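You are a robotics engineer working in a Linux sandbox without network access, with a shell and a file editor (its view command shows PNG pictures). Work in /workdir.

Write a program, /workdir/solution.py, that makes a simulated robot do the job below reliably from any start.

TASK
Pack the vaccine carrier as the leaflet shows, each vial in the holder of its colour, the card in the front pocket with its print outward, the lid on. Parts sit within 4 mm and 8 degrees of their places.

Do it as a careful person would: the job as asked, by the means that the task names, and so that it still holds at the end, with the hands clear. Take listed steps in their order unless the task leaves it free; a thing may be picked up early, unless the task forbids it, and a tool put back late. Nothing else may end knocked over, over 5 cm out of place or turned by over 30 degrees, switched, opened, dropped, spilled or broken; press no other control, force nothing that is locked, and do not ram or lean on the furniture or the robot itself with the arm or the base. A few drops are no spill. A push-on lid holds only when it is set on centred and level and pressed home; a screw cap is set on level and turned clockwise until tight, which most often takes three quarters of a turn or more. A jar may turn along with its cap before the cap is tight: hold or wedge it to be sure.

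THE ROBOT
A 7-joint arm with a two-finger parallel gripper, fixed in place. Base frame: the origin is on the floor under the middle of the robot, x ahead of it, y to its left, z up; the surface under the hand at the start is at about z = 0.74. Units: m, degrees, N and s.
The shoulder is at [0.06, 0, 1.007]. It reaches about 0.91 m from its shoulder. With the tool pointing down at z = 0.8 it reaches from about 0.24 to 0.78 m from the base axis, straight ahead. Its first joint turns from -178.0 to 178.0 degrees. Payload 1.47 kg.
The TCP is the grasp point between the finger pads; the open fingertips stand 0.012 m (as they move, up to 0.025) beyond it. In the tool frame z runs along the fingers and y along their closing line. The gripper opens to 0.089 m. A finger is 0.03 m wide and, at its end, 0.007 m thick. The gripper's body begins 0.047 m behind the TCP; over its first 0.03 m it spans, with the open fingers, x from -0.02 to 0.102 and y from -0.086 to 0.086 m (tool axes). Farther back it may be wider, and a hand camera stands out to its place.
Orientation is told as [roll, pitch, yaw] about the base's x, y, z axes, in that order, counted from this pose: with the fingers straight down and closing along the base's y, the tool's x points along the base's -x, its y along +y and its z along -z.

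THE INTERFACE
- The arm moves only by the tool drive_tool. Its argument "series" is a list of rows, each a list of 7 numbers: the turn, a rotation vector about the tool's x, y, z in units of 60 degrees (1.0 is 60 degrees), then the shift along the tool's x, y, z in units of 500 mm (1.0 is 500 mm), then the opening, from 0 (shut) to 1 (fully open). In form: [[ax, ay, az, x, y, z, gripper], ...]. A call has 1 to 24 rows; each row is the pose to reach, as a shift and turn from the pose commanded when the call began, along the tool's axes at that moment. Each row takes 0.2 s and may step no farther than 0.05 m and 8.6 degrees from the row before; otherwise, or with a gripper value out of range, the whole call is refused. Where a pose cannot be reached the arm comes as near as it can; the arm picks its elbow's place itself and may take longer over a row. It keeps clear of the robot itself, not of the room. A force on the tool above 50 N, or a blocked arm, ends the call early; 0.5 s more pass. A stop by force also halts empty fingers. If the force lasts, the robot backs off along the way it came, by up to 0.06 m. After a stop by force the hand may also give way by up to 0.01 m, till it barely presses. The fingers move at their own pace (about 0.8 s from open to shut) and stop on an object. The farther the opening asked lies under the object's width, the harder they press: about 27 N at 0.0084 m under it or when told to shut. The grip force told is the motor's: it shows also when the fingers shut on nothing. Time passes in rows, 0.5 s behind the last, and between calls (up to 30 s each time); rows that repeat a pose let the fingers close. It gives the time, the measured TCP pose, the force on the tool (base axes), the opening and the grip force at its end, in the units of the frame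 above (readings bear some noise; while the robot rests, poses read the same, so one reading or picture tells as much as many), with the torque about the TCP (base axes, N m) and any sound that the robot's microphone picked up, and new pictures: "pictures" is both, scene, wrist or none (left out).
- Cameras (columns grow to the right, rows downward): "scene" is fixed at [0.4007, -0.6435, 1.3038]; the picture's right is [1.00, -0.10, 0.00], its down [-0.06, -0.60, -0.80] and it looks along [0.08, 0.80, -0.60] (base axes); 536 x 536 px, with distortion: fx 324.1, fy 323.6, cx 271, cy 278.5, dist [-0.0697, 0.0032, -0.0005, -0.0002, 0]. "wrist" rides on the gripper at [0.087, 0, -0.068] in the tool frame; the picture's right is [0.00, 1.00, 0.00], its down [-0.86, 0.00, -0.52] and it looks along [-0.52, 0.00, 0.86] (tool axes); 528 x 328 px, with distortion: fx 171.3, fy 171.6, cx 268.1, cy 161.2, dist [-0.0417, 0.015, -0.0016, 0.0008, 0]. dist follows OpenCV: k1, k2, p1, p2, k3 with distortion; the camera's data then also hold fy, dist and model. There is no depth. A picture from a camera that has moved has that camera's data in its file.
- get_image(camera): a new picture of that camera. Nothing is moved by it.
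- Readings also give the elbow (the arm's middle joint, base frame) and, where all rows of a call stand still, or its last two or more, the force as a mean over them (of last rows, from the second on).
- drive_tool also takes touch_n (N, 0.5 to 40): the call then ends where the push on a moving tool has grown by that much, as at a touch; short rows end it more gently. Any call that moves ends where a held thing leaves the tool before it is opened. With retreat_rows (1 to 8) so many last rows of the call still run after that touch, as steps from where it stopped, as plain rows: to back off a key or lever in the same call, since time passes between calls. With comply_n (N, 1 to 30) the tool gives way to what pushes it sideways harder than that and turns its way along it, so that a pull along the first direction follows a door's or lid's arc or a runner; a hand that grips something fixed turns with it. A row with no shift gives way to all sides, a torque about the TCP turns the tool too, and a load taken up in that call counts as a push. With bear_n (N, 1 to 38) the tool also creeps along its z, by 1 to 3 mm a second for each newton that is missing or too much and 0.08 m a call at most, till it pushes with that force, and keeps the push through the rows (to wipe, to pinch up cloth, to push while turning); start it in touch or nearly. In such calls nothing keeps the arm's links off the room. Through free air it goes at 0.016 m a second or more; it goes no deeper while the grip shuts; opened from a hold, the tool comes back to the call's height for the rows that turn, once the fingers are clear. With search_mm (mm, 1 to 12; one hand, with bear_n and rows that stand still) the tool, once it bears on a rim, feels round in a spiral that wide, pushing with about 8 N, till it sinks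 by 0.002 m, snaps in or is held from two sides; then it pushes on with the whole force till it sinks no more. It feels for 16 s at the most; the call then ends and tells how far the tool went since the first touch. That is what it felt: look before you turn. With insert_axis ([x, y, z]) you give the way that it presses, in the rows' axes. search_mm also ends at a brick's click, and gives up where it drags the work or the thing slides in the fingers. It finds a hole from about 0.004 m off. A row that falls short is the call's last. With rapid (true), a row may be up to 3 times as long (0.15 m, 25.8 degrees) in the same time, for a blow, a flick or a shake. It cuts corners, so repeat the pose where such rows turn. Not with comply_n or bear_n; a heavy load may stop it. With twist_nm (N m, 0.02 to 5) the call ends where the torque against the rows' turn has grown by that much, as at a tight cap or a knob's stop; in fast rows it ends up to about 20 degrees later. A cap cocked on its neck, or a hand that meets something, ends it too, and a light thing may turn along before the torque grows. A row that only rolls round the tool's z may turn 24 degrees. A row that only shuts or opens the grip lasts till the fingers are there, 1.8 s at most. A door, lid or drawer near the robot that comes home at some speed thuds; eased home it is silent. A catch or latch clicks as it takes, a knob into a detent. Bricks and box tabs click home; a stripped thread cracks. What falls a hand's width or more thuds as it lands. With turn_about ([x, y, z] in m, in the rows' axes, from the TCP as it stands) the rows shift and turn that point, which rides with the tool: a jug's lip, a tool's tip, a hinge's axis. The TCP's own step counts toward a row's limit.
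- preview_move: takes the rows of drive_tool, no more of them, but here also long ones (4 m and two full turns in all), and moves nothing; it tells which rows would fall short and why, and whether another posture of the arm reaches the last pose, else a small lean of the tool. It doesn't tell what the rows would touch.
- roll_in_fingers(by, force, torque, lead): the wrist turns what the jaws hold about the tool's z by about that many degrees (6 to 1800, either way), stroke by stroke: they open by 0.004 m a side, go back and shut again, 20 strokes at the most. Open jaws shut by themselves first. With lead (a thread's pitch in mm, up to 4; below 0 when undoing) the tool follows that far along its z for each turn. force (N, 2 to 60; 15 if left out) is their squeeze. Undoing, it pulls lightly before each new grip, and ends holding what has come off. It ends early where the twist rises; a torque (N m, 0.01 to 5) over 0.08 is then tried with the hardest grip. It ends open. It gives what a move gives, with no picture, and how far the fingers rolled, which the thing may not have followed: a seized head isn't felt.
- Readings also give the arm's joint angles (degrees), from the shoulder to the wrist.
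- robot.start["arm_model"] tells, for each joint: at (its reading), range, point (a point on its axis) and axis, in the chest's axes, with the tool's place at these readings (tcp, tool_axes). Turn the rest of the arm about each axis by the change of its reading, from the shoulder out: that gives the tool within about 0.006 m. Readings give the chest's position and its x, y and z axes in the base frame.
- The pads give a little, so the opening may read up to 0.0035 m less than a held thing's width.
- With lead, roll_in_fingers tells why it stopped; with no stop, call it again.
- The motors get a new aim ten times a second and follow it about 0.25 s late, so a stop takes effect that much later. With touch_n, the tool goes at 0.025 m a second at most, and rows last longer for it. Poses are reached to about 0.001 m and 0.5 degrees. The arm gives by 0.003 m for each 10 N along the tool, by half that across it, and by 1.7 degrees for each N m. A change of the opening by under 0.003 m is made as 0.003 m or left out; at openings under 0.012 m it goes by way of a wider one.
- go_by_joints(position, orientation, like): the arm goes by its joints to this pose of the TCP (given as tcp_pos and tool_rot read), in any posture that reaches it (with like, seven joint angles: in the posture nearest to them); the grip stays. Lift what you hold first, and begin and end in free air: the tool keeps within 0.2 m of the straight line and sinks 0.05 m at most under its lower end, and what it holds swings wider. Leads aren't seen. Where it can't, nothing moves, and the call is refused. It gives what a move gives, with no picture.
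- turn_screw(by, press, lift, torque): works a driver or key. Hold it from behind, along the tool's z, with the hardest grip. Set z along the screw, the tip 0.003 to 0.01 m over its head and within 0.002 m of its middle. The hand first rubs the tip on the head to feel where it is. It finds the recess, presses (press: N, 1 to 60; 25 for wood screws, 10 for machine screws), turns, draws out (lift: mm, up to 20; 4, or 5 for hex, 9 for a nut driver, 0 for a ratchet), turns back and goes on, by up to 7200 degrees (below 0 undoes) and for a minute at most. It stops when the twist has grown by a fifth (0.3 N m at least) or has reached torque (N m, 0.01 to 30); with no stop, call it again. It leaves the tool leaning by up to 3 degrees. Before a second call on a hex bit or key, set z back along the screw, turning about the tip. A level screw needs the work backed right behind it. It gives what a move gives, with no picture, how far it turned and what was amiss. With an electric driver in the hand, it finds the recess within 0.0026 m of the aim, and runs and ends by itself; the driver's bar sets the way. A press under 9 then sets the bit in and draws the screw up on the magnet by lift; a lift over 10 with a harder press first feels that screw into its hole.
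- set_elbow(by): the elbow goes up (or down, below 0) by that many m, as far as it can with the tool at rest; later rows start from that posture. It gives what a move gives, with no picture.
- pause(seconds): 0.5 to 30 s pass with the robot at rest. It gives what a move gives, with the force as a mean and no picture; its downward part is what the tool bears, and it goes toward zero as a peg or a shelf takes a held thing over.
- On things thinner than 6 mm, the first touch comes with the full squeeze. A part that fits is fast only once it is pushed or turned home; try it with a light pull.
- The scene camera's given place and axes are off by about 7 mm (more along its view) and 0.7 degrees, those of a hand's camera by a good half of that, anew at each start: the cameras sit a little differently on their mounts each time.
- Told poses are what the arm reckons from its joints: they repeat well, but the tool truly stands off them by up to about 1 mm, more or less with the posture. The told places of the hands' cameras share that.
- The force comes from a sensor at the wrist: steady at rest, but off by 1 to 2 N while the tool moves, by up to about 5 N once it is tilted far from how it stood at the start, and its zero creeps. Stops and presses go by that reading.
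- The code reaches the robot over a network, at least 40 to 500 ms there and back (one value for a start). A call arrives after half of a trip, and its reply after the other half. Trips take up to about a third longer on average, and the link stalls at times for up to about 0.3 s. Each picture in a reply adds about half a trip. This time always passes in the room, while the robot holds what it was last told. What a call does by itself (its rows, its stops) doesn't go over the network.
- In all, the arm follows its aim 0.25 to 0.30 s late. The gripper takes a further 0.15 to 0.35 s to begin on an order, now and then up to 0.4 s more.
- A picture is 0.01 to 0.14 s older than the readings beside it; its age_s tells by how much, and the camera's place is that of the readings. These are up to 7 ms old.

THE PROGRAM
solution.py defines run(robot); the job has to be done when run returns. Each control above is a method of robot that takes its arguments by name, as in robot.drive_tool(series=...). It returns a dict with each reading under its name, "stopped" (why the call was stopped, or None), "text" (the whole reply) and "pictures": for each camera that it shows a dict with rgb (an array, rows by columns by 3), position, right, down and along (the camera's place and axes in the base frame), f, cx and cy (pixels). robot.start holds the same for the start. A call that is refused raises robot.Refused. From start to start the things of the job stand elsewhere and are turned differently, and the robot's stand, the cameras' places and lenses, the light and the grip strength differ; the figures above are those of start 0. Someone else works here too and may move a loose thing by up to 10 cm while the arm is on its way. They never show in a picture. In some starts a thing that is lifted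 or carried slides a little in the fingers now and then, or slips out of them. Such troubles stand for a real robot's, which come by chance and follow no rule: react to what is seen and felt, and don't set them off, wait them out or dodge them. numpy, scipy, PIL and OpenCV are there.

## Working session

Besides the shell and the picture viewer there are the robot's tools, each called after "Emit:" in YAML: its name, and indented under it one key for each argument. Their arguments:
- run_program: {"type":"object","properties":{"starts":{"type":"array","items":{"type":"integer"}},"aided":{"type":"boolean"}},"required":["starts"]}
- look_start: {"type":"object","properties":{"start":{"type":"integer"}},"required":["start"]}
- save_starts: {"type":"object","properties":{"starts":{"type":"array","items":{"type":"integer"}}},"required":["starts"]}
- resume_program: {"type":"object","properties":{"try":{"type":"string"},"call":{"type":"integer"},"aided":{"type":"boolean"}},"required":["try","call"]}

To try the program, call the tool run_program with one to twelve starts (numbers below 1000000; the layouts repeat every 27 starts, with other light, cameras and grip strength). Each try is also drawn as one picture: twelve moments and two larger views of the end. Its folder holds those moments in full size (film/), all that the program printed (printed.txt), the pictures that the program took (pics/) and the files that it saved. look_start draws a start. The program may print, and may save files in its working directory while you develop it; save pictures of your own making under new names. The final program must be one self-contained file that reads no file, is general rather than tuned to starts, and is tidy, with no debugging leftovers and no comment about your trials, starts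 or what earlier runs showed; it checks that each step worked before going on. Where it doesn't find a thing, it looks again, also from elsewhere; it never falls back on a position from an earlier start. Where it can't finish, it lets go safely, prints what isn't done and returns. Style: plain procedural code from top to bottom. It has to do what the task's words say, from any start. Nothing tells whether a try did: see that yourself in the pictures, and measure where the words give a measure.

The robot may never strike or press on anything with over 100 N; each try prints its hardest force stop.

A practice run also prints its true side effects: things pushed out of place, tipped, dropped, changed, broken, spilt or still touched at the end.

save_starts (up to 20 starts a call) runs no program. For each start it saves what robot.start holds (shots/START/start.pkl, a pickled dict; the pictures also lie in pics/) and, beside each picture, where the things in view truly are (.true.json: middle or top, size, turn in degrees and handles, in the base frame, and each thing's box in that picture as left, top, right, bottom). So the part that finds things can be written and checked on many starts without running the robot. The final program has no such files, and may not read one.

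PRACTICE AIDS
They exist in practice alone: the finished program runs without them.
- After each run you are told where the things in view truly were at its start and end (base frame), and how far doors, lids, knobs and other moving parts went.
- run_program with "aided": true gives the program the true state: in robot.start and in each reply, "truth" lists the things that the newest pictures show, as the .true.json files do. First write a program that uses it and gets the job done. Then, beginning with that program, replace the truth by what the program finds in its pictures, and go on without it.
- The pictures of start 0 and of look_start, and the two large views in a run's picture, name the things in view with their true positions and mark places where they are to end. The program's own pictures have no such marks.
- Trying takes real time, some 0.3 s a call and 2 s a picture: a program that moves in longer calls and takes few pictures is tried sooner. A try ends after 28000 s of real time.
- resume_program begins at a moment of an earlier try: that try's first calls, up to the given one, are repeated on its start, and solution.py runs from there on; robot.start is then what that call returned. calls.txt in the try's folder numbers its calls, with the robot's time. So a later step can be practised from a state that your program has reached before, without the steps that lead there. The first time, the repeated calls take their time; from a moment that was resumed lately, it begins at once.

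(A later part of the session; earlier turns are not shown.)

```bash
cd /workdir && cat src/a_models.py src/b_vision.py
```

```text
"""Packs the vaccine carrier in the order of its leaflet.

Every thing has a small model: boxes for clearance and hiding, edges and colour
spots for finding it in the wrist camera's pictures. Lengths are in m and angles in
degrees. A thing's frame lies in the middle of its underside, y along its length.
"""
import cv2
import numpy as np
from numpy.linalg import inv, norm
from scipy.spatial.transform import Rotation

STATE = {}


# ---------------------------------------------------------------- frames and boxes

DOWN = np.diag([-1.0, 1.0, -1.0, 1.0])


def frame(x=0.0, y=0.0, z=0.0, yaw=0.0, pitch=0.0, roll=0.0):
    pose = np.eye(4)
    pose[:3, :3] = Rotation.from_euler('xyz', [roll, pitch, yaw], degrees=True).as_matrix()
    pose[:3, 3] = x, y, z
    return pose


def nudge(step):
    """The frame of a shift and a rotation vector (radians)."""
    pose = frame(*step[:3])
    pose[:3, :3] = Rotation.from_rotvec(step[3:6]).as_matrix()
    return pose


def apply(pose, points):
    return np.asarray(points) @ pose[:3, :3].T + pose[:3, 3]


def yaw_of(pose):
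    return np.degrees(np.arctan2(pose[1, 0], pose[0, 0]))


def tilt_of(pose):
    return np.degrees(np.arccos(min(1.0, pose[2, 2])))


def wrap(angle, period=360):
    return (angle + period / 2) % period - period / 2


def unit(vectors):
    return vectors / np.maximum(norm(vectors, axis=-1, keepdims=True), 1e-12)


def box(x0, x1, y0, y1, z0, z1):
    """One box as five rows: middle, half sizes and three axes."""
    low, high = np.array([x0, y0, z0]), np.array([x1, y1, z1])
    return np.array([[(low + high) / 2, abs(high - low) / 2, *np.eye(3)]])


def block(half_x, half_y, z0, z1):
    return box(-half_x, half_x, -half_y, half_y, z0, z1)


def moved(boxes, pose):
    result = boxes.copy()
    result[:, 0] = apply(pose, boxes[:, 0])
    result[:, 2:] = boxes[:, 2:] @ pose[:3, :3].T
    return result


def around(boxes, times):
    return np.concatenate([moved(boxes, frame(yaw=360 * k / times)) for k in range(times)])


def lowest(boxes):
    return (boxes[:, 0, 2] - (abs(boxes[:, 2:, 2]) * boxes[:, 1]).sum(1)).min()


def gap(first, second):
    """The least clearance between two sets of boxes, below zero where they overlap."""
    apart = first[:, None, 0] - second[None, :, 0]
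    spans = norm(first[:, 1], axis=1)[:, None] + norm(second[:, 1], axis=1)
    i, j = np.nonzero(norm(apart, axis=2) < spans + 0.02)
    a, b = first[i], second[j]
    crossed = np.cross(a[:, 2:, None], b[:, None, 2:]).reshape(-1, 9, 3)
    axes = unit(np.concatenate([a[:, 2:], b[:, 2:], crossed], axis=1))
    room = abs(np.einsum('nki,ni->nk', axes, apart[i, j]))
    for boxes in a, b:
        room -= np.einsum('nkj,nj->nk', abs(axes @ boxes[:, 2:].transpose(0, 2, 1)), boxes[:, 1])
    return np.where(room == 0, -1, room).max(1).min(initial=0.02)


def hidden(eye, points, boxes, grow, own=False):
    """Which points the boxes hide from the eye; a thing's own box never hides what lies on it."""
    start = np.einsum('mij,mj->mi', boxes[:, 2:], eye - boxes[:, 0])
    ray = np.einsum('mij,nj->nmi', boxes[:, 2:], points - eye) + 1e-12
    near = (-np.sign(ray) * (boxes[:, 1] + grow) - start) / ray
    far = (np.sign(ray) * (boxes[:, 1] + grow) - start) / ray
    enter, leave = near.max(2), far.min(2)
    hit = (enter < leave) & (enter > 0) & (enter < 1)
    return (hit & (leave < 1) if own else hit).any(1)


# ---------------------------------------------------------------- the hand

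def tip_length(width):
    """How far the fingertips stand beyond the TCP at this opening."""
    return np.sqrt(0.055 ** 2 - (width / 2 - 0.0088) ** 2) - 0.030


def hand_boxes(width):
    pad, tip = width / 2, tip_length(width)
    finger = np.concatenate([
        box(-0.0155, 0.0155, pad, pad + 0.007, tip - 0.012, tip),
        box(-0.0155, 0.0155, pad, pad + 0.014, tip - 0.036, tip - 0.012),
        box(-0.012, 0.012, pad, pad + 0.024, tip - 0.050, tip - 0.036),
        box(-0.012, 0.012, pad - 0.002, pad + 0.034, tip - 0.068, tip - 0.050),
        box(-0.008, 0.008, pad - 0.01, 0.052 + 0.41 * width, -0.075, tip - 0.064)])
    return np.concatenate([
        around(finger, 2), block(0.027, 0.054, -0.10, -0.047), block(0.045, 0.054, -0.26, -0.10),
        box(0.075, 0.114, -0.016, 0.016, -0.097, -0.059), box(-0.06, -0.03, -0.02, 0.02, -0.12, -0.075)])


# ---------------------------------------------------------------- models of the things

LIGHT, RED, GREEN, BLUE = np.array([[0.3, 0.59, 0.11], [1, 0, 0], [0, 1, 0], [0, 0, 1]])
TINT = {'green': GREEN - RED, 'orange': RED - BLUE, 'blue': BLUE - RED, 'red': RED - GREEN,
        'yellow': (RED + GREEN) / 2 - BLUE}
HUES = {'green': (135, 32, 0.22), 'orange': (25, 15, 0.45), 'yellow': (51, 12, 0.3),
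        'blue': (220, 20, 0.45), 'red': (0, 20, 0.28)}
ALWAYS, FAR, NEAR = 0, 1, -1
POINT, ALONG, INWARD, FACING, CHANNEL = (slice(k, k + 3) for k in range(0, 15, 3))
CONTRAST, EITHER, GROUP = 15, 16, 17


def edge(points, along, inward, channel, contrast, facing=(0, 0, 0), either=False):
    """Edge samples: brighter in the channel on the inward side (or on either side), and
    only to be used from where `facing` points."""
    rows = np.zeros((len(points), 18))
    rows[:, POINT], rows[:, ALONG], rows[:, INWARD] = points, along, inward
    rows[:, FACING], rows[:, CHANNEL] = facing, channel
    rows[:, CONTRAST], rows[:, EITHER] = contrast, either
    return rows


def line(start, end, count, inward, channel, contrast, facing=(0, 0, 0), either=False):
    points = np.linspace(start, end, 2 * count + 1)[1::2]
    return edge(points, unit(np.subtract(end, start)), inward, channel, contrast, facing, either)


def outline(half_x, half_y, z, counts, channel, contrast, side=ALWAYS, either=False, at=(0, 0)):
    """A level rectangle; side tells whether only its far or its near edges count."""
    rows, middle = [], np.array([*at, z])
    for out, count in zip(np.array([[0, 1, 0], [1, 0, 0], [0, -1, 0], [-1, 0, 0]]), counts * 2):
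        centre = middle + out * [half_x, half_y, 0]
        span = 0.85 * out[[1, 0, 2]] * [half_x, half_y, 0]
        rows.append(line(centre - span, centre + span, count, -out, channel, contrast, -side * out, either))
    return np.vstack(rows)


def ring(radius, z, channel, contrast, side, rise=0.0, either=False):
    """A level circle; rise (1 or -1) tells that its colour lies above or below it."""
    angles = np.arange(20) * np.pi / 10
    out = np.stack([np.cos(angles), np.sin(angles), 0 * angles], axis=1)
    inward = (-rise * out + [0, 0, rise]) if rise else -out
    return edge(radius * out + [0, 0, z], np.cross([0, 0, 1], out), inward, channel, contrast, -side * out, either)


def spots(colour, xs, ys, z):
    return [(x, y, z, colour) for x in xs for y in ys]


def model(boxes, edges, marks, period):
    """period is the least turn about z that leaves the thing looking the same (0: round)."""
    for group, rows in enumerate(edges):
        rows[:, GROUP] = group
    return {'boxes': np.concatenate(boxes), 'edges': np.vstack(edges), 'period': period,
            'spots': np.array([mark[:3] for mark in marks]), 'colours': [mark[3] for mark in marks]}


RIM, CORNERS, POSTS, RAILS, PLATFORM, BAR = 0.1475, 0.132, 0.100, 0.054, 0.044, 0.058
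BAYS = {'green': -0.036, 'orange': 0.036}
CELLS = (-0.0465, -0.0155, 0.0155, 0.0465)


def carrier_model(empty):
    """The carrier with the labels on its floor, or by its rim alone."""
    sides = [box(0.1025, 0.125, -0.125, 0.125, 0, RIM), box(0.0685, 0.1025, 0.0685, 0.1025, 0, CORNERS),
             box(0.0585, 0.0685, 0.0585, 0.0685, 0, POSTS)]
    rails = [box(0.0115, 0.0175, -0.056, 0.056, 0, RAILS), box(0.0545, 0.0595, -0.056, 0.056, 0, RAILS),
             box(-0.056, 0.056, 0.065, 0.069, 0, RAILS)]
    boxes = [around(np.concatenate(sides), 4), around(np.concatenate(rails), 2),
             block(0.0685, 0.0685, 0, PLATFORM), box(-0.132, -0.125, -0.033, 0.033, 0.048, 0.110)]
    edges = [outline(0.1102, 0.1102, RIM, (18, 18), RED, 60), outline(0.1023, 0.1023, RIM, (12, 12), -LIGHT, 25)]
    marks = spots('blue', (-0.118, 0.118), (-0.09, 0, 0.09), RIM) + spots('blue', (-0.09, 0, 0.09), (-0.118, 0.118), RIM)
    if not empty:
        return model(boxes, edges, marks, 90)
    edges += [outline(0.016, 0.060, PLATFORM, (3, 8), -RED, 40, at=(BAYS['green'], 0)),
              outline(0.0157, 0.0597, PLATFORM, (3, 8), -BLUE, 40, at=(BAYS['orange'], 0))]
    for colour, x in BAYS.items():
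        marks += spots(colour, (x - 0.012, x + 0.012), (-0.055, 0.055), PLATFORM)
    return model(boxes, edges, marks, 360)


def holder_model(colour):
    lit = GREEN if colour == 'green' else RED
    cells = np.vstack([outline(0.0121, 0.0121, 0.0275, (3, 3), -lit, 25, at=(0, y)) for y in CELLS])
    edges = [cells, outline(0.0167, 0.063, 0.0277, (4, 12), TINT[colour], 35, FAR)]
    marks = spots(colour, (-0.0145, 0.0145), CELLS, 0.028) + spots(colour, (0,), (-0.031, 0, 0.031), 0.028)
    return model([block(0.017, 0.063, 0, 0.028)], edges, marks, 180)


def vial_model(colour):
    edges = [ring(0.0085, 0.047, TINT[colour], 35, FAR), ring(0.0085, 0.045, TINT[colour], 35, NEAR, 1),
             ring(0.011, 0.028, -BLUE, 14, NEAR, -1), ring(0.011, 0.0212, -BLUE, 14, NEAR, 1),
             ring(0.011, 0.003, LIGHT, 15, NEAR, 1, either=True)]
    marks = spots(colour, (-0.004, 0, 0.004), (-0.004, 0, 0.004), 0.047)
    return model([block(0.011, 0.011, 0, 0.036), block(0.0085, 0.0085, 0.036, 0.047)], edges, marks, 0)


def pack_model():
    edges = [ring(0.0106, 0.1093, TINT['blue'], 35, FAR), outline(0.014, 0.0658, 0.0848, (4, 12), LIGHT, 20),
             outline(0.0145, 0.066, 0.004, (4, 12), LIGHT, 15, NEAR, either=True)]
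    marks = spots('blue', (-0.005, 0, 0.005), (-0.005, 0, 0.005), 0.110)
    marks += spots('plain', (-0.008, 0.008), (-0.055, -0.04, 0.04, 0.055), 0.085)
    return model([block(0.015, 0.0665, 0, 0.087), block(0.011, 0.011, 0.087, 0.110)], edges, marks, 180)


def thermometer_model():
    edges = [outline(0.0058, 0.019, 0.05, (3, 8), -TINT['yellow'], 30),
             outline(0.009, 0.025, 0.049, (4, 10), TINT['yellow'], 35, FAR),
             outline(0.008, 0.024, 0.001, (4, 10), TINT['yellow'], 25, NEAR)]
    marks = spots('yellow', (-0.005, 0, 0.005), (-0.022, 0.022), 0.05) + spots('plain', (0,), (-0.012, 0, 0.012), 0.05)
    return model([block(0.009, 0.025, 0, 0.05)], edges, marks, 180)


def cover_model():
    edges = [outline(0.0663, 0.0663, 0.0125, (12, 12), LIGHT, 12, either=True),
             outline(0.0086, 0.0293, 0.030, (4, 12), LIGHT, 12, either=True)]
    marks = spots('plain', (-0.05, -0.03, 0.03, 0.05), (-0.05, 0, 0.05), 0.013)
    return model([block(0.0665, 0.0665, 0, 0.013), block(0.009, 0.030, 0.013, 0.031)], edges, marks, 180)


def card_model():
    front = (-1, 0, 0)
    band = [line((-0.001, -0.025, z), (-0.001, 0.025, z), 10, (rise, 0, rise), TINT['red'], 35, front)
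            for z, rise in ((0.087, 1), (0.109, -1))]
    sides = [line((x, y, 0.032), (x, y, 0.108), 12, (0, -y, 0), LIGHT, 20, (x, 0, 0), either=True)
             for x in (-0.001, 0.001) for y in (-0.0275, 0.0275)]
    top = line((0, -0.025, 0.110), (0, 0.025, 0.110), 10, (1, 0, -1), LIGHT, 20, (1, 0, 0), either=True)
    marks = [mark for z in (0.091, 0.106) for mark in spots('red', (-0.001,), (-0.022, -0.008, 0.008, 0.022), z)]
    marks += spots('plain', (-0.001,), (-0.02, 0, 0.02), 0.07)
    return model([block(0.001, 0.0275, 0, 0.110)], [np.vstack(band), np.vstack(sides), top], marks, 360)


def lid_model():
    edges = [outline(0.1247, 0.1247, 0.028, (14, 14), LIGHT, 25), outline(0.0085, 0.054, 0.063, (3, 14), TINT['blue'], 35, FAR),
             outline(0.0073, 0.040, 0.052, (0, 12), TINT['blue'], 25, NEAR)]
    marks = spots('blue', (0,), np.linspace(-0.045, 0.045, 7), 0.065)
    marks += spots('plain', (-0.1, -0.05, 0.05, 0.1), (-0.1, 0.1), 0.030)
    return model([block(0.125, 0.125, 0.009, 0.030), block(0.101, 0.101, 0, 0.009), block(0.0085, 0.055, 0.030, 0.065)],
                 edges, marks, 180)


MODELS = {'empty carrier': carrier_model(True), 'carrier': carrier_model(False), 'lid': lid_model(), 'pack': pack_model(),
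          'green holder': holder_model('green'), 'orange holder': holder_model('orange'),
          'green vial': vial_model('green'), 'orange vial': vial_model('orange'),
          'thermometer': thermometer_model(), 'card': card_model(), 'cover': cover_model()}
COUNTS = {'lid': 1, 'pack': 4, 'green holder': 1, 'orange holder': 1, 'green vial': 4, 'orange vial': 4,
          'thermometer': 1, 'card': 1, 'cover': 1}


def boxes_of(things):
    return np.concatenate([np.zeros((0, 5, 3))] + [moved(MODELS[t['kind']]['boxes'], t['pose']) for t in things])


def others(thing):
    return [other for other in STATE['things'] if other is not thing]


def family(thing):
    return thing['kind'].split()[-1]


def height_of(thing):
    boxes = MODELS[thing['kind']]['boxes']
    return (boxes[:, 0, 2] + boxes[:, 1, 2]).max()


def top_of(thing):
    return apply(thing['pose'], [0, 0, height_of(thing)])


# ---------------------------------------------------------------- pictures

def make_view(picture, tool, width):
    told = np.eye(4)
    told[:3] = np.array([picture[key] for key in ('right', 'down', 'along', 'position')]).T
    rgb = np.asarray(picture['rgb'], np.float32)
    return {'rgb': rgb, 'told': told, 'tool': tool, 'hand': moved(hand_boxes(width), tool),
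            'hsv': cv2.cvtColor(cv2.GaussianBlur(rgb, (0, 0), 0.6), cv2.COLOR_RGB2HSV),
            'lens': (picture['f'], picture.get('fy', picture['f']), picture['cx'], picture['cy'],
                     *picture.get('dist', np.zeros(5)))}


def camera_of(view):
    return view['told'] @ STATE['mount']


def project(view, points):
    """The pixels of base-frame points, and which of them lie in the picture."""
    fx, fy, cx, cy, k1, k2, p1, p2, k3 = view['lens']
    local = apply(inv(camera_of(view)), points)
    depth = np.maximum(local[..., 2], 1e-3)
    x, y = np.clip(local[..., 0] / depth, -3, 3), np.clip(local[..., 1] / depth, -3, 3)
    r2 = x * x + y * y
    radial = 1 + r2 * (k1 + r2 * (k2 + r2 * k3))
    u = fx * (x * radial + 2 * p1 * x * y + p2 * (r2 + 2 * x * x)) + cx
    v = fy * (y * radial + p1 * (r2 + 2 * y * y) + 2 * p2 * x * y) + cy
    rows, columns = view['rgb'].shape[:2]
    inside = (depth > 0.03) & (r2 < 3.4) & (u > 3) & (u < columns - 4) & (v > 3) & (v < rows - 4)
    return np.stack([u, v], axis=-1), inside


def sample(image, pixels, method=cv2.INTER_LINEAR):
    return cv2.remap(image, pixels.astype(np.float32), None, method, borderMode=cv2.BORDER_REPLICATE)


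def coloured(hsv, colour):
    if colour == 'plain':
        return (hsv[..., 1] < 0.3) & (hsv[..., 2] > 50)
    hue, spread, saturation = HUES[colour]
    return (abs(wrap(hsv[..., 0] - hue)) < spread) & (hsv[..., 1] > saturation) & (hsv[..., 2] > 25)


def visible(view, points, own, rest):
    eye = camera_of(view)[:3, 3]
    return (project(view, points)[1] & ~hidden(eye, points, view['hand'], 0.0015)
            & ~hidden(eye, points, own, 0.0005, own=True) & ~hidden(eye, points, rest, 0.001))


# ---------------------------------------------------------------- fitting a model to pictures

def trace(view, kind, pose, rest, span):
    """Looks for the picture's edges within span pixels of the model's edges that are in sight.

    Gives those edges' rows and points, each one's offset in pixels (nan if it isn't found)
    and how that offset depends on the point's place."""
    edges = MODELS[kind]['edges']
    points, turn = apply(pose, edges[:, POINT]), pose[:3, :3].T
    facing = (edges[:, FACING] @ turn * unit(camera_of(view)[:3, 3] - points)).sum(1)
    keep = (facing >= 0) & visible(view, points, moved(MODELS[kind]['boxes'], pose), rest)
    edges, points = edges[keep], points[keep]
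    if not keep.any():
        return edges, points, np.zeros(0), points
    pixels = project(view, points)[0]
    slope = (project(view, points[:, None] + 1e-5 * np.eye(3))[0] - pixels[:, None]) / 1e-5
    along = unit(np.einsum('ni,nij->nj', edges[:, ALONG] @ turn, slope))
    across = along[:, ::-1] * [-1, 1]
    across *= np.sign(np.einsum('ni,nij,nj->n', edges[:, INWARD] @ turn, slope, across))[:, None]
    steps = np.arange(-span - 1.25, span + 1.3, 0.25)
    strip = pixels[:, None] + steps[:, None] * across[:, None]
    colour = sum(sample(view['rgb'], strip + k * along[:, None], cv2.INTER_CUBIC) for k in (-1, 0, 1)) / 3
    profile = np.einsum('nsc,nc->ns', colour, edges[:, CHANNEL])
    rise = profile[:, 4:] - profile[:, :-4]
    rise = np.where(edges[:, EITHER, None] > 0, abs(rise), rise)
    before, here, after, steps = rise[:, :-2], rise[:, 1:-1], rise[:, 2:], steps[3:-3]
    peaks = np.where((here >= before) & (here > after), here, 0)
    best = np.argmax(np.minimum(peaks, 2 * edges[:, CONTRAST, None]) * np.exp(-0.7 * (steps / span) ** 2), axis=1)
    a, b, c, strength = (table[np.arange(len(best)), best] for table in (before, here, after, peaks))
    offset = steps[best] + 0.125 * (a - c) / np.minimum(a - 2 * b + c, -1e-6)
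    offset[strength < np.maximum(3.5, 0.25 * edges[:, CONTRAST])] = np.nan
    return edges, points, offset, np.einsum('nij,nj->ni', slope, across)


def levers(pivot, points, pull):
    """How the offsets change with small shifts and turns of the points in the pivot's axes."""
    pull = pull @ pivot[:3, :3]
    return np.hstack([pull, np.cross(apply(inv(pivot), points), pull)])


def fit(kind, pose, views, rest, freedom, pivot=None, spans=(3, 2, 1.5), calibrate=False):
    """Moves a model onto the pictures' edges. freedom holds the likely size of the three shifts
    and three turns in the pivot's frame; with calibrate, the camera's mount is fitted as well.

    Gives the pose, the share of edges and of colour spots that agree, and the number of edges in sight."""
    shape = MODELS[kind]
    pivot = pose if pivot is None else pivot
    groups = int(shape['edges'][-1, GROUP]) + 1
    mount = [0.004] * 3 + [0.008] * 3 if calibrate else [0] * 6
    scale = np.hstack([freedom[:3], np.radians(freedom[3:]), mount, [0.2] * groups])
    total, start, mounted = np.zeros(len(scale)), pose, STATE['mount']
    for span in spans:
        rows, errors, seen = [], [], 0
        for view in views:
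            edges, points, offset, pull = trace(view, kind, pose, rest, span)
            found = np.isfinite(offset)
            seen += len(found)
            bias = np.eye(groups)[edges[:, GROUP].astype(int)]
            rows.append(np.hstack([levers(pivot, points, pull), -levers(camera_of(view), points, pull), bias])[found])
            errors.append(offset[found])
        rows, errors = np.vstack(rows) * scale, np.hstack(errors)
        errors += rows[:, :12] @ total[:12]
        for width in np.array([3, 1.5, 1, 1]) * max(0.35, span / 5):
            weights = 1 / (1 + ((errors - rows @ total) / width) ** 2) / 0.5 ** 2
            total = np.linalg.solve(rows.T * weights @ rows + np.eye(len(scale)), rows.T @ (weights * errors))
        pose = pivot @ nudge((total * scale)[:6]) @ inv(pivot) @ start
        STATE['mount'] = mounted @ nudge((total * scale)[6:12])
    agree = (abs(errors - rows @ total) < 0.7).sum() / max(seen, 1)
    return {'pose': pose, 'edges': agree, 'colour': colour_match(kind, pose, views, rest), 'seen': seen}


def merit(result):
    return result['edges'] * (0.5 + 0.5 * np.fmin(result['colour'], 1)) * (result['seen'] >= 10)


def best_fit(kind, poses, views, rest, freedom, pivot):
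    """The best of the fits from several guesses; the first guess is the likeliest and wins a close race."""
    first = fit(kind, poses[0], views, rest, freedom, pivot)
    rival = max((fit(kind, pose, views, rest, freedom, pivot, spans=(7, 4, 2.5, 1.5)) for pose in poses), key=merit)
    return rival if merit(rival) > merit(first) + 0.17 else first


def colour_match(kind, pose, views, rest):
    """The least share, over the model's colours, of its spots in sight that show their colour (nan: none in sight)."""
    shape, matches = MODELS[kind], {}
    points = apply(pose, shape['spots'])
    for view in views:
        if kind == 'card' and apply(inv(pose), camera_of(view)[:3, 3])[0] > -0.03:
            continue
        shown = visible(view, points, moved(shape['boxes'], pose), rest)
        hsv = sample(view['hsv'], project(view, points)[0][None], cv2.INTER_NEAREST)[0]
        for k in np.flatnonzero(shown):
            matches.setdefault(shape['colours'][k], []).append(coloured(hsv[k], shape['colours'][k]))
    return min((np.mean(hits) for hits in matches.values()), default=np.nan)


# ---------------------------------------------------------------- searching a picture

GRID = 0.002


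def guesses(kind, view, middle, radius, floor, count):
    """The likeliest upright poses of a thing near a place, from a level map of one picture."""
    shape = MODELS[kind]
    edges = shape['edges'][shape['edges'][:, ALONG][:, 2] == 0]
    edges = edges[::1 + len(edges) // 90]
    size = norm(np.vstack([edges[:, POINT], shape['spots']])[:, :2], axis=1).max()
    stride, border = 1 + int(size / 0.09), int(size / GRID) + 2
    cells = np.arange(-int(radius / GRID) - border, int(radius / GRID) + border + 1) * GRID
    xs, ys = np.meshgrid(middle[0] + cells, middle[1] + cells, indexing='ij')
    inner, maps = len(cells) - 2 * border, {}

    def level(z):
        if z not in maps:
            pixels, inside = project(view, np.stack([xs, ys, np.full_like(xs, floor + z)], axis=-1))
            rgb = sample(view['rgb'], pixels)
            maps[z] = (inside, sample(view['hsv'], pixels, cv2.INTER_NEAREST),
                       cv2.Sobel(rgb, -1, 0, 1, scale=0.25), cv2.Sobel(rgb, -1, 1, 0, scale=0.25))
        return maps[z]

    def evidence(z, colour=None, channel=None, contrast=None, either=None, sector=None):
        key = z, colour, channel, contrast, either, sector
        if key not in maps:
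            inside, hsv, rise_x, rise_y = level(z)
            if colour:
                value = coloured(hsv, colour).astype(np.float32)
            else:
                cos, sin = np.float32(np.cos(sector * np.pi / 8)), np.float32(np.sin(sector * np.pi / 8))
                rise_x, rise_y = rise_x @ np.float32(channel), rise_y @ np.float32(channel)
                across, along = cos * rise_x + sin * rise_y, cos * rise_y - sin * rise_x
                value = np.clip(((abs(across) if either else across) - 0.7 * abs(along)) / contrast, 0, 1)
            maps[key] = cv2.dilate((100 * value * inside).astype(np.uint16), np.ones((stride, stride), np.uint8))
        return maps[key]

    def window(table, point):
        i, j = border + np.rint(point[:2] / GRID).astype(int)
        return table[i:i + inner:stride, j:j + inner:stride]

    yaws = np.arange(0, shape['period'] or 1, min(8, np.degrees(1.5 * stride * GRID / size)))
    best = best_yaw = 0
    for yaw in yaws:
        turn = frame(yaw=yaw)
        inward = apply(turn, edges[:, INWARD])
        sectors = np.rint(np.arctan2(inward[:, 1], inward[:, 0]) * 8 / np.pi).astype(int) % 16
        lines = sum(window(evidence(point[2], None, tuple(row[CHANNEL]), row[CONTRAST], row[EITHER], sector), point)
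                    for row, point, sector in zip(edges, apply(turn, edges[:, POINT]), sectors))
        colours = sum(window(evidence(point[2], colour), point)
                      for point, colour in zip(apply(turn, shape['spots']), shape['colours']))
        score = lines.astype(np.float32) * colours / (1e4 * len(edges) * len(shape['spots']))
        best_yaw, best = np.where(score > best, yaw, best_yaw), np.maximum(score, best)
    xs, ys, poses = window(xs, np.zeros(2)), window(ys, np.zeros(2)), []
    while len(poses) < count and best.max() > 0.1:
        peak = np.unravel_index(best.argmax(), best.shape)
        poses.append(frame(xs[peak], ys[peak], floor, best_yaw[peak]))
        best[np.hypot(xs - xs[peak], ys - ys[peak]) < 0.015] = 0
    return poses
```

```bash
cd /workdir && cat src/c_motion.py src/d_find.py
```

```text
# ---------------------------------------------------------------- moving the arm

REACH, FOLDED, FULL_OPENING = 0.638, 0.22, 0.0897
HOME, PLAIN_POSTURE = (0.42, 0.08, 1.08, -168), [12, -15, 0, 110, 0, 80, 0]


def note(reply):
    STATE['reply'] = reply
    STATE['tool'] = frame(*reply['tcp_pos'], *reply['tool_rot'][::-1]) @ DOWN
    if STATE['held']:
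        STATE['held']['pose'] = STATE['tool'] @ STATE['held']['hold']
    return reply


def stretch(tool):
    """How far this tool pose stretches the arm, from the shoulder to the wrist."""
    wrist = tool[:3, 3] - 0.247 * tool[:3, 2] - STATE['shoulder']
    along = wrist @ tool[:3, 2]
    return np.hypot(along, norm(wrist - along * tool[:3, 2]) - 0.076)


def within_reach(tool):
    while stretch(tool) > REACH + 0.002 and tool[0, 3] > 0.2:
        tool = frame(x=-0.001) @ tool
    return tool


def outward(point):
    """The heading over this point that leaves the last joint in the middle of its range."""
    return 180 + np.degrees(np.arctan2(point[1], point[0] - STATE['shoulder'][0]))


def coordinates(tool, last_joint=0.0):
    """Place, heading, pitch and roll; the heading is counted the way the last joint can turn."""
    roll, pitch, heading = Rotation.from_matrix((tool @ DOWN)[:3, :3]).as_euler('xyz', degrees=True)
    middle = outward(tool[:3, 3]) - last_joint
    return np.array([*tool[:3, 3], middle + wrap(heading - middle), pitch, roll])


def feels_foam():
    """Foam gives way to the fingers and shows only by a faint, noisy grip force."""
    return (STATE['reply']['gripper_force'] > 0.45
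            or any(note(STATE['robot'].pause(seconds=0.5))['gripper_force'] > 0.45 for _ in range(3)))


def slipped(thing):
    if thing['kind'] == 'cover':
        return not feels_foam()
    return STATE['reply']['width'] < STATE['opening'] + 0.4 * (thing['grip']['width'] - STATE['opening'])


def drive(poses, **options):
    """Runs the poses as rows. Tells whether a touch ended them; a slip or any other stop is raised."""
    rows = []
    for pose in poses:
        step = inv(STATE['tool']) @ pose
        turn = Rotation.from_matrix(step[:3, :3]).as_rotvec(degrees=True)
        rows.append([float(value) for value in (*turn / 60, *step[:3, 3] / 0.5, STATE['opening'] / FULL_OPENING)])
    reply = note(STATE['robot'].drive_tool(series=rows, **options))
    stop, held = reply['stopped'] or '', STATE['held']
    if held and slipped(held):
        STATE['held'] = None
        forget(held)
        raise RuntimeError(f"the {held['kind']} slipped out of the fingers")
    if stop and 'as was asked' not in stop and 'left the tool' not in stop:
        STATE['headroom'] = min(STATE['headroom'] + 0.02, 0.065)
        raise RuntimeError('the arm was stopped on its way')
    return 'as was asked' in stop


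def glide(goal, pace=0.04, **options):
    """Moves along a straight line, pace m a row at the most. Tells whether a touch ended the move."""
    for _ in range(12):
        start = coordinates(STATE['tool'], STATE['reply']['joint angles'][6])
        change = coordinates(goal) - start
        count = max(norm(change[:3]) / pace, (abs(change[3]) + norm(change[4:])) / 7.5, 1)
        shares = np.linspace(0, 1, int(np.ceil(count)) + 1)[1:]
        if pace > 0.01 and count > 1:
            shares = np.cumsum(np.hstack([0.3, 0.7, np.ones(len(shares) - 1), 0.7, 0.3]))
            shares /= shares[-1]
        poses = [within_reach(frame(*(start + share * change)) @ DOWN) for share in shares[:22]]
        if drive(poses + poses[-1:] * 2, **options):
            return True
        if STATE['reply']['stopped']:
            continue
        if norm(STATE['tool'][:3, 3] - poses[-1][:3, 3]) > 0.008:
            break
        if len(shares) <= 22:
            return False
    STATE['awkward'] = True
    raise RuntimeError('the arm fell short of its goal')


def set_opening(width):
    STATE['opening'] = float(np.clip(width, 0, FULL_OPENING))
    for _ in range(3):
        drive([STATE['tool']] * 3)
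        if not STATE['reply']['stopped']:
            break
    return STATE['reply']['width']


def raised(tool, height):
    return frame(z=height) @ tool


def backed(tool, distance):
    """The tool pose, drawn back upward in the plane of its pads."""
    closing = tool[:3, 1]
    return frame(*(distance * unit([0, 0, 1] - closing[2] * closing))) @ tool


def overhead(tool):
    """The tool pose, raised till the hand and its load pass over everything on the table."""
    boxes = hand_boxes(STATE['opening'])
    held, headroom = STATE['held'], STATE['headroom']
    if held:
        boxes = np.concatenate([boxes, moved(MODELS[held['kind']]['boxes'], held['hold'])])
        headroom += 0.002 * abs(held['grip']['roll'])
    top = max([STATE['table'] + RIM] + [-lowest(moved(boxes_of([thing]), DOWN)) for thing in others(held)])
    return raised(tool, max(0.0, top + headroom - lowest(moved(boxes, tool))))


def rise(pace=0.04):
    above = overhead(STATE['tool'])
    if above[2, 3] > STATE['tool'][2, 3] + 0.002:
        glide(above, pace)


def travel(goal):
    """Goes up, across and down to a pose."""
    rise()
    glide(overhead(goal))
    if overhead(goal)[2, 3] > goal[2, 3] + 0.001:
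        glide(goal)


def unwind():
    """Brings an arm that has worked itself into an awkward posture back to its plain one, high above the table."""
    if STATE['awkward'] or abs(STATE['reply']['joint angles'][2]) > 80:
        rise()
        lift = np.clip(HOME[2] - STATE['tool'][2, 3], 0, 0.08)
        drive([raised(STATE['tool'], lift * row / 4) for row in range(1, 5)])
        STATE['awkward'] = False
        note(STATE['robot'].go_by_joints(position=list(HOME[:3]), orientation=[0, 0, HOME[3]], like=PLAIN_POSTURE))


def look():
    picture = STATE['robot'].get_image(camera='wrist')['pictures']['wrist']
    return make_view(picture, STATE['tool'], STATE['reply']['width'])


def watch(point, distance, heading, pitch, roll=0.0):
    """Takes a picture with the point in the clear part of the wrist camera's view."""
    if not STATE['held']:
        unwind()
    back = frame(*(np.array([0.26, 0, -0.966]) * distance - STATE['camera']))
    while pitch > 0 and stretch(frame(*point, heading, pitch, roll) @ DOWN @ back) < FOLDED:
        pitch -= 3
    travel(frame(*point, heading, pitch, roll) @ DOWN @ back)
    return look()


# ---------------------------------------------------------------- finding the things

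TRAY = 0.004
CALIBRATION_VIEWS = ((-115, 5, 0.27), (-65, 28, 0.20), (15, 0, 0.23), (65, 28, 0.20), (115, 8, 0.26))
# Viewpoints as shifts along x and y, a turn from the outward heading, and a pitch.
AROUND = ((0, 0, 0, 20), (-0.12, 0, -70, 10), (0, 0, 80, 10))
STATIONS = (((-0.29, -0.36, -50, 10), (-0.02, -0.30, 0, 20), (-0.15, 0.38, 0, 20), (0.02, 0.28, 0, 25)),
            ((0.05, -0.42, 0, 35), (-0.33, -0.46, -40, 5), (-0.20, -0.12, 80, 10), (-0.20, 0.18, 60, 10), (-0.10, 0.52, 0, 25)))


def standing(kind, shift=0.008, height=0.004):
    """The freedom of a thing that stands upright."""
    return shift, shift, height, 0, 0, 600 * shift if MODELS[kind]['period'] else 0


def measure(thing, views, shift=0.004, height=0.002):
    """Fits a known, standing thing to the pictures anew."""
    return fit(thing['kind'], thing['pose'], views, boxes_of(others(thing)), standing(thing['kind'], shift, height))


def search(kind, views, middle, radius, known, count=1):
    """The best fits of a kind near a place that do not stand in a known thing or in each other."""
    rest, results, chosen = boxes_of(known), [], []
    floor = STATE['table'] + (0 if 'carrier' in kind or kind == 'lid' else TRAY)
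    for view in views:
        for pose in guesses(kind, view, middle, radius, floor, count + 1 + COUNTS.get(kind, 1)):
            if gap(moved(MODELS[kind]['boxes'], pose), rest) > -0.008:
                results.append(fit(kind, pose, views, rest, standing(kind), spans=(4, 2.5, 1.5)))
        chosen = []
        for result in sorted(results, key=merit, reverse=True):
            boxes = moved(MODELS[kind]['boxes'], result['pose'])
            sound = (merit(result) > 0.45 and result['colour'] > 0.2 and abs(result['pose'][2, 3] - floor) < 0.01
                     and result['seen'] > 0.3 * len(MODELS[kind]['edges']))
            if sound and len(chosen) < count and gap(boxes, boxes_of(chosen)) > -0.004:
                chosen.append(dict(result, kind=kind, packed=False))
        if len(chosen) == count and merit(chosen[-1]) > 0.8:
            break
    return chosen


def spot_carrier(kind, places):
    """Looks at one place after the other till the carrier is seen; gives its pose and the picture."""
    for x, y in places:
        point = np.array([x, y, STATE['table']])
        view = watch(point, 0.45, outward(point), 22)
        for result in search(kind, [view], point, 0.25, [STATE['held']] if STATE['held'] else []):
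            return result['pose'], view
    raise RuntimeError('the carrier is not to be seen')


def find_carrier():
    """Finds the carrier and, on it, the table's height and how the wrist camera sits on its mount."""
    pose, view = spot_carrier('empty carrier', ((0.60, 0.12), (0.55, -0.15), (0.50, 0.38)))
    point = apply(pose, [0, 0, RIM])
    views = [view] + [watch(point, distance, outward(point) + turn, pitch) for turn, pitch, distance in CALIBRATION_VIEWS]
    for spans in (6, 4, 3), (2, 1.5):
        result = fit('empty carrier', pose, views, boxes_of([]), standing('carrier'), spans=spans, calibrate=True)
        pose = result['pose']
    if merit(result) < 0.7:
        STATE['mount'] = np.eye(4)
        raise RuntimeError('the pictures of the carrier do not agree')
    STATE['table'] = pose[2, 3]
    STATE['carrier'] = {'kind': 'carrier', 'pose': pose, 'packed': True}
    STATE['things'] = [STATE['carrier']]


def shift_carrier(pose):
    """Notes that the carrier, with all that is in it, stands at this pose."""
    turn = yaw_of(pose) - yaw_of(STATE['carrier']['pose'])
    change = pose @ frame(yaw=wrap(turn, 90) - turn) @ inv(STATE['carrier']['pose'])
    for thing in STATE['things']:
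        if thing['packed']:
            thing['pose'] = change @ thing['pose']


def track_carrier(view):
    """Updates the carrier's pose from a picture, and looks for it anew if the picture shows that it is gone.

    Tells whether it stood where it was thought to."""
    carrier = STATE['carrier']
    result = measure(carrier, [view], 0.002, 0.0001)
    if result['seen'] < 20:
        return True
    if merit(result) > 0.6:
        shift = norm((result['pose'] - carrier['pose'])[:2, 3])
        shift_carrier(result['pose'])
        return shift < 0.002
    x, y = carrier['pose'][:2, 3]
    pose, view = spot_carrier('carrier', ((x, y), (x - 0.05, y - 0.15), (x - 0.05, y + 0.15)))
    point = apply(pose, [0, 0, RIM])
    views = [view] + [watch(point, 0.26, outward(point) + turn, 15) for turn in (-70, 70)]
    load = boxes_of([STATE['held']] if STATE['held'] else [])
    shift_carrier(fit('carrier', pose, views, load, standing('carrier'))['pose'])
    return False


def missing(kind):
    return COUNTS[kind] - sum(thing['kind'] == kind for thing in STATE['things'])


def forget(thing):
    """Strikes a thing from the known ones and notes where it was last thought to be."""
    STATE['things'] = others(thing)
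    STATE['last places'].append(thing['pose'][:3, 3])


def review(view, point):
    """Checks the loose things near a point that the picture shows well; raises if any of them is gone."""
    gone = []
    for thing in STATE['things']:
        if not thing['packed'] and norm(thing['pose'][:2, 3] - point[:2]) < 0.2:
            result = measure(thing, [view])
            if result['seen'] > 0.3 * len(MODELS[thing['kind']]['edges']) and merit(result) < 0.25:
                gone.append(thing)
    for thing in gone:
        forget(thing)
    if gone:
        raise RuntimeError(f"the {gone[0]['kind']} is no longer where it was")


def views_from(stations, middle, distance):
    points = [np.array([middle[0] + x, middle[1] + y, STATE['table'] + 0.04]) for x, y, _, _ in stations]
    return [watch(point, distance, outward(point) + turn, pitch) for point, (_, _, turn, pitch) in zip(points, stations)]


def survey():
    """Looks for the missing parts: around where they were last seen, then over the whole table."""
    while STATE['last places']:
        point = STATE['last places'].pop()
        views = views_from(AROUND, point, 0.26) if any(map(missing, COUNTS)) else []
        for kind in filter(missing, COUNTS):
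            STATE['things'] += search(kind, views, point, 0.15, STATE['things'], missing(kind))
    middle, views = STATE['carrier']['pose'][:3, 3], []
    for stations in STATIONS:
        if any(map(missing, COUNTS)):
            views += views_from(stations, middle, 0.33)
        for side in -0.28, 0.30:
            near = sorted(views, key=lambda view: abs(view['told'][1, 3] - middle[1] - side))
            near = [view for view in near if abs(view['told'][1, 3] - middle[1] - side) < 0.36]
            for kind in filter(missing, COUNTS):
                STATE['things'] += search(kind, near, middle + [-0.05, side, 0], 0.31, STATE['things'], missing(kind))
```

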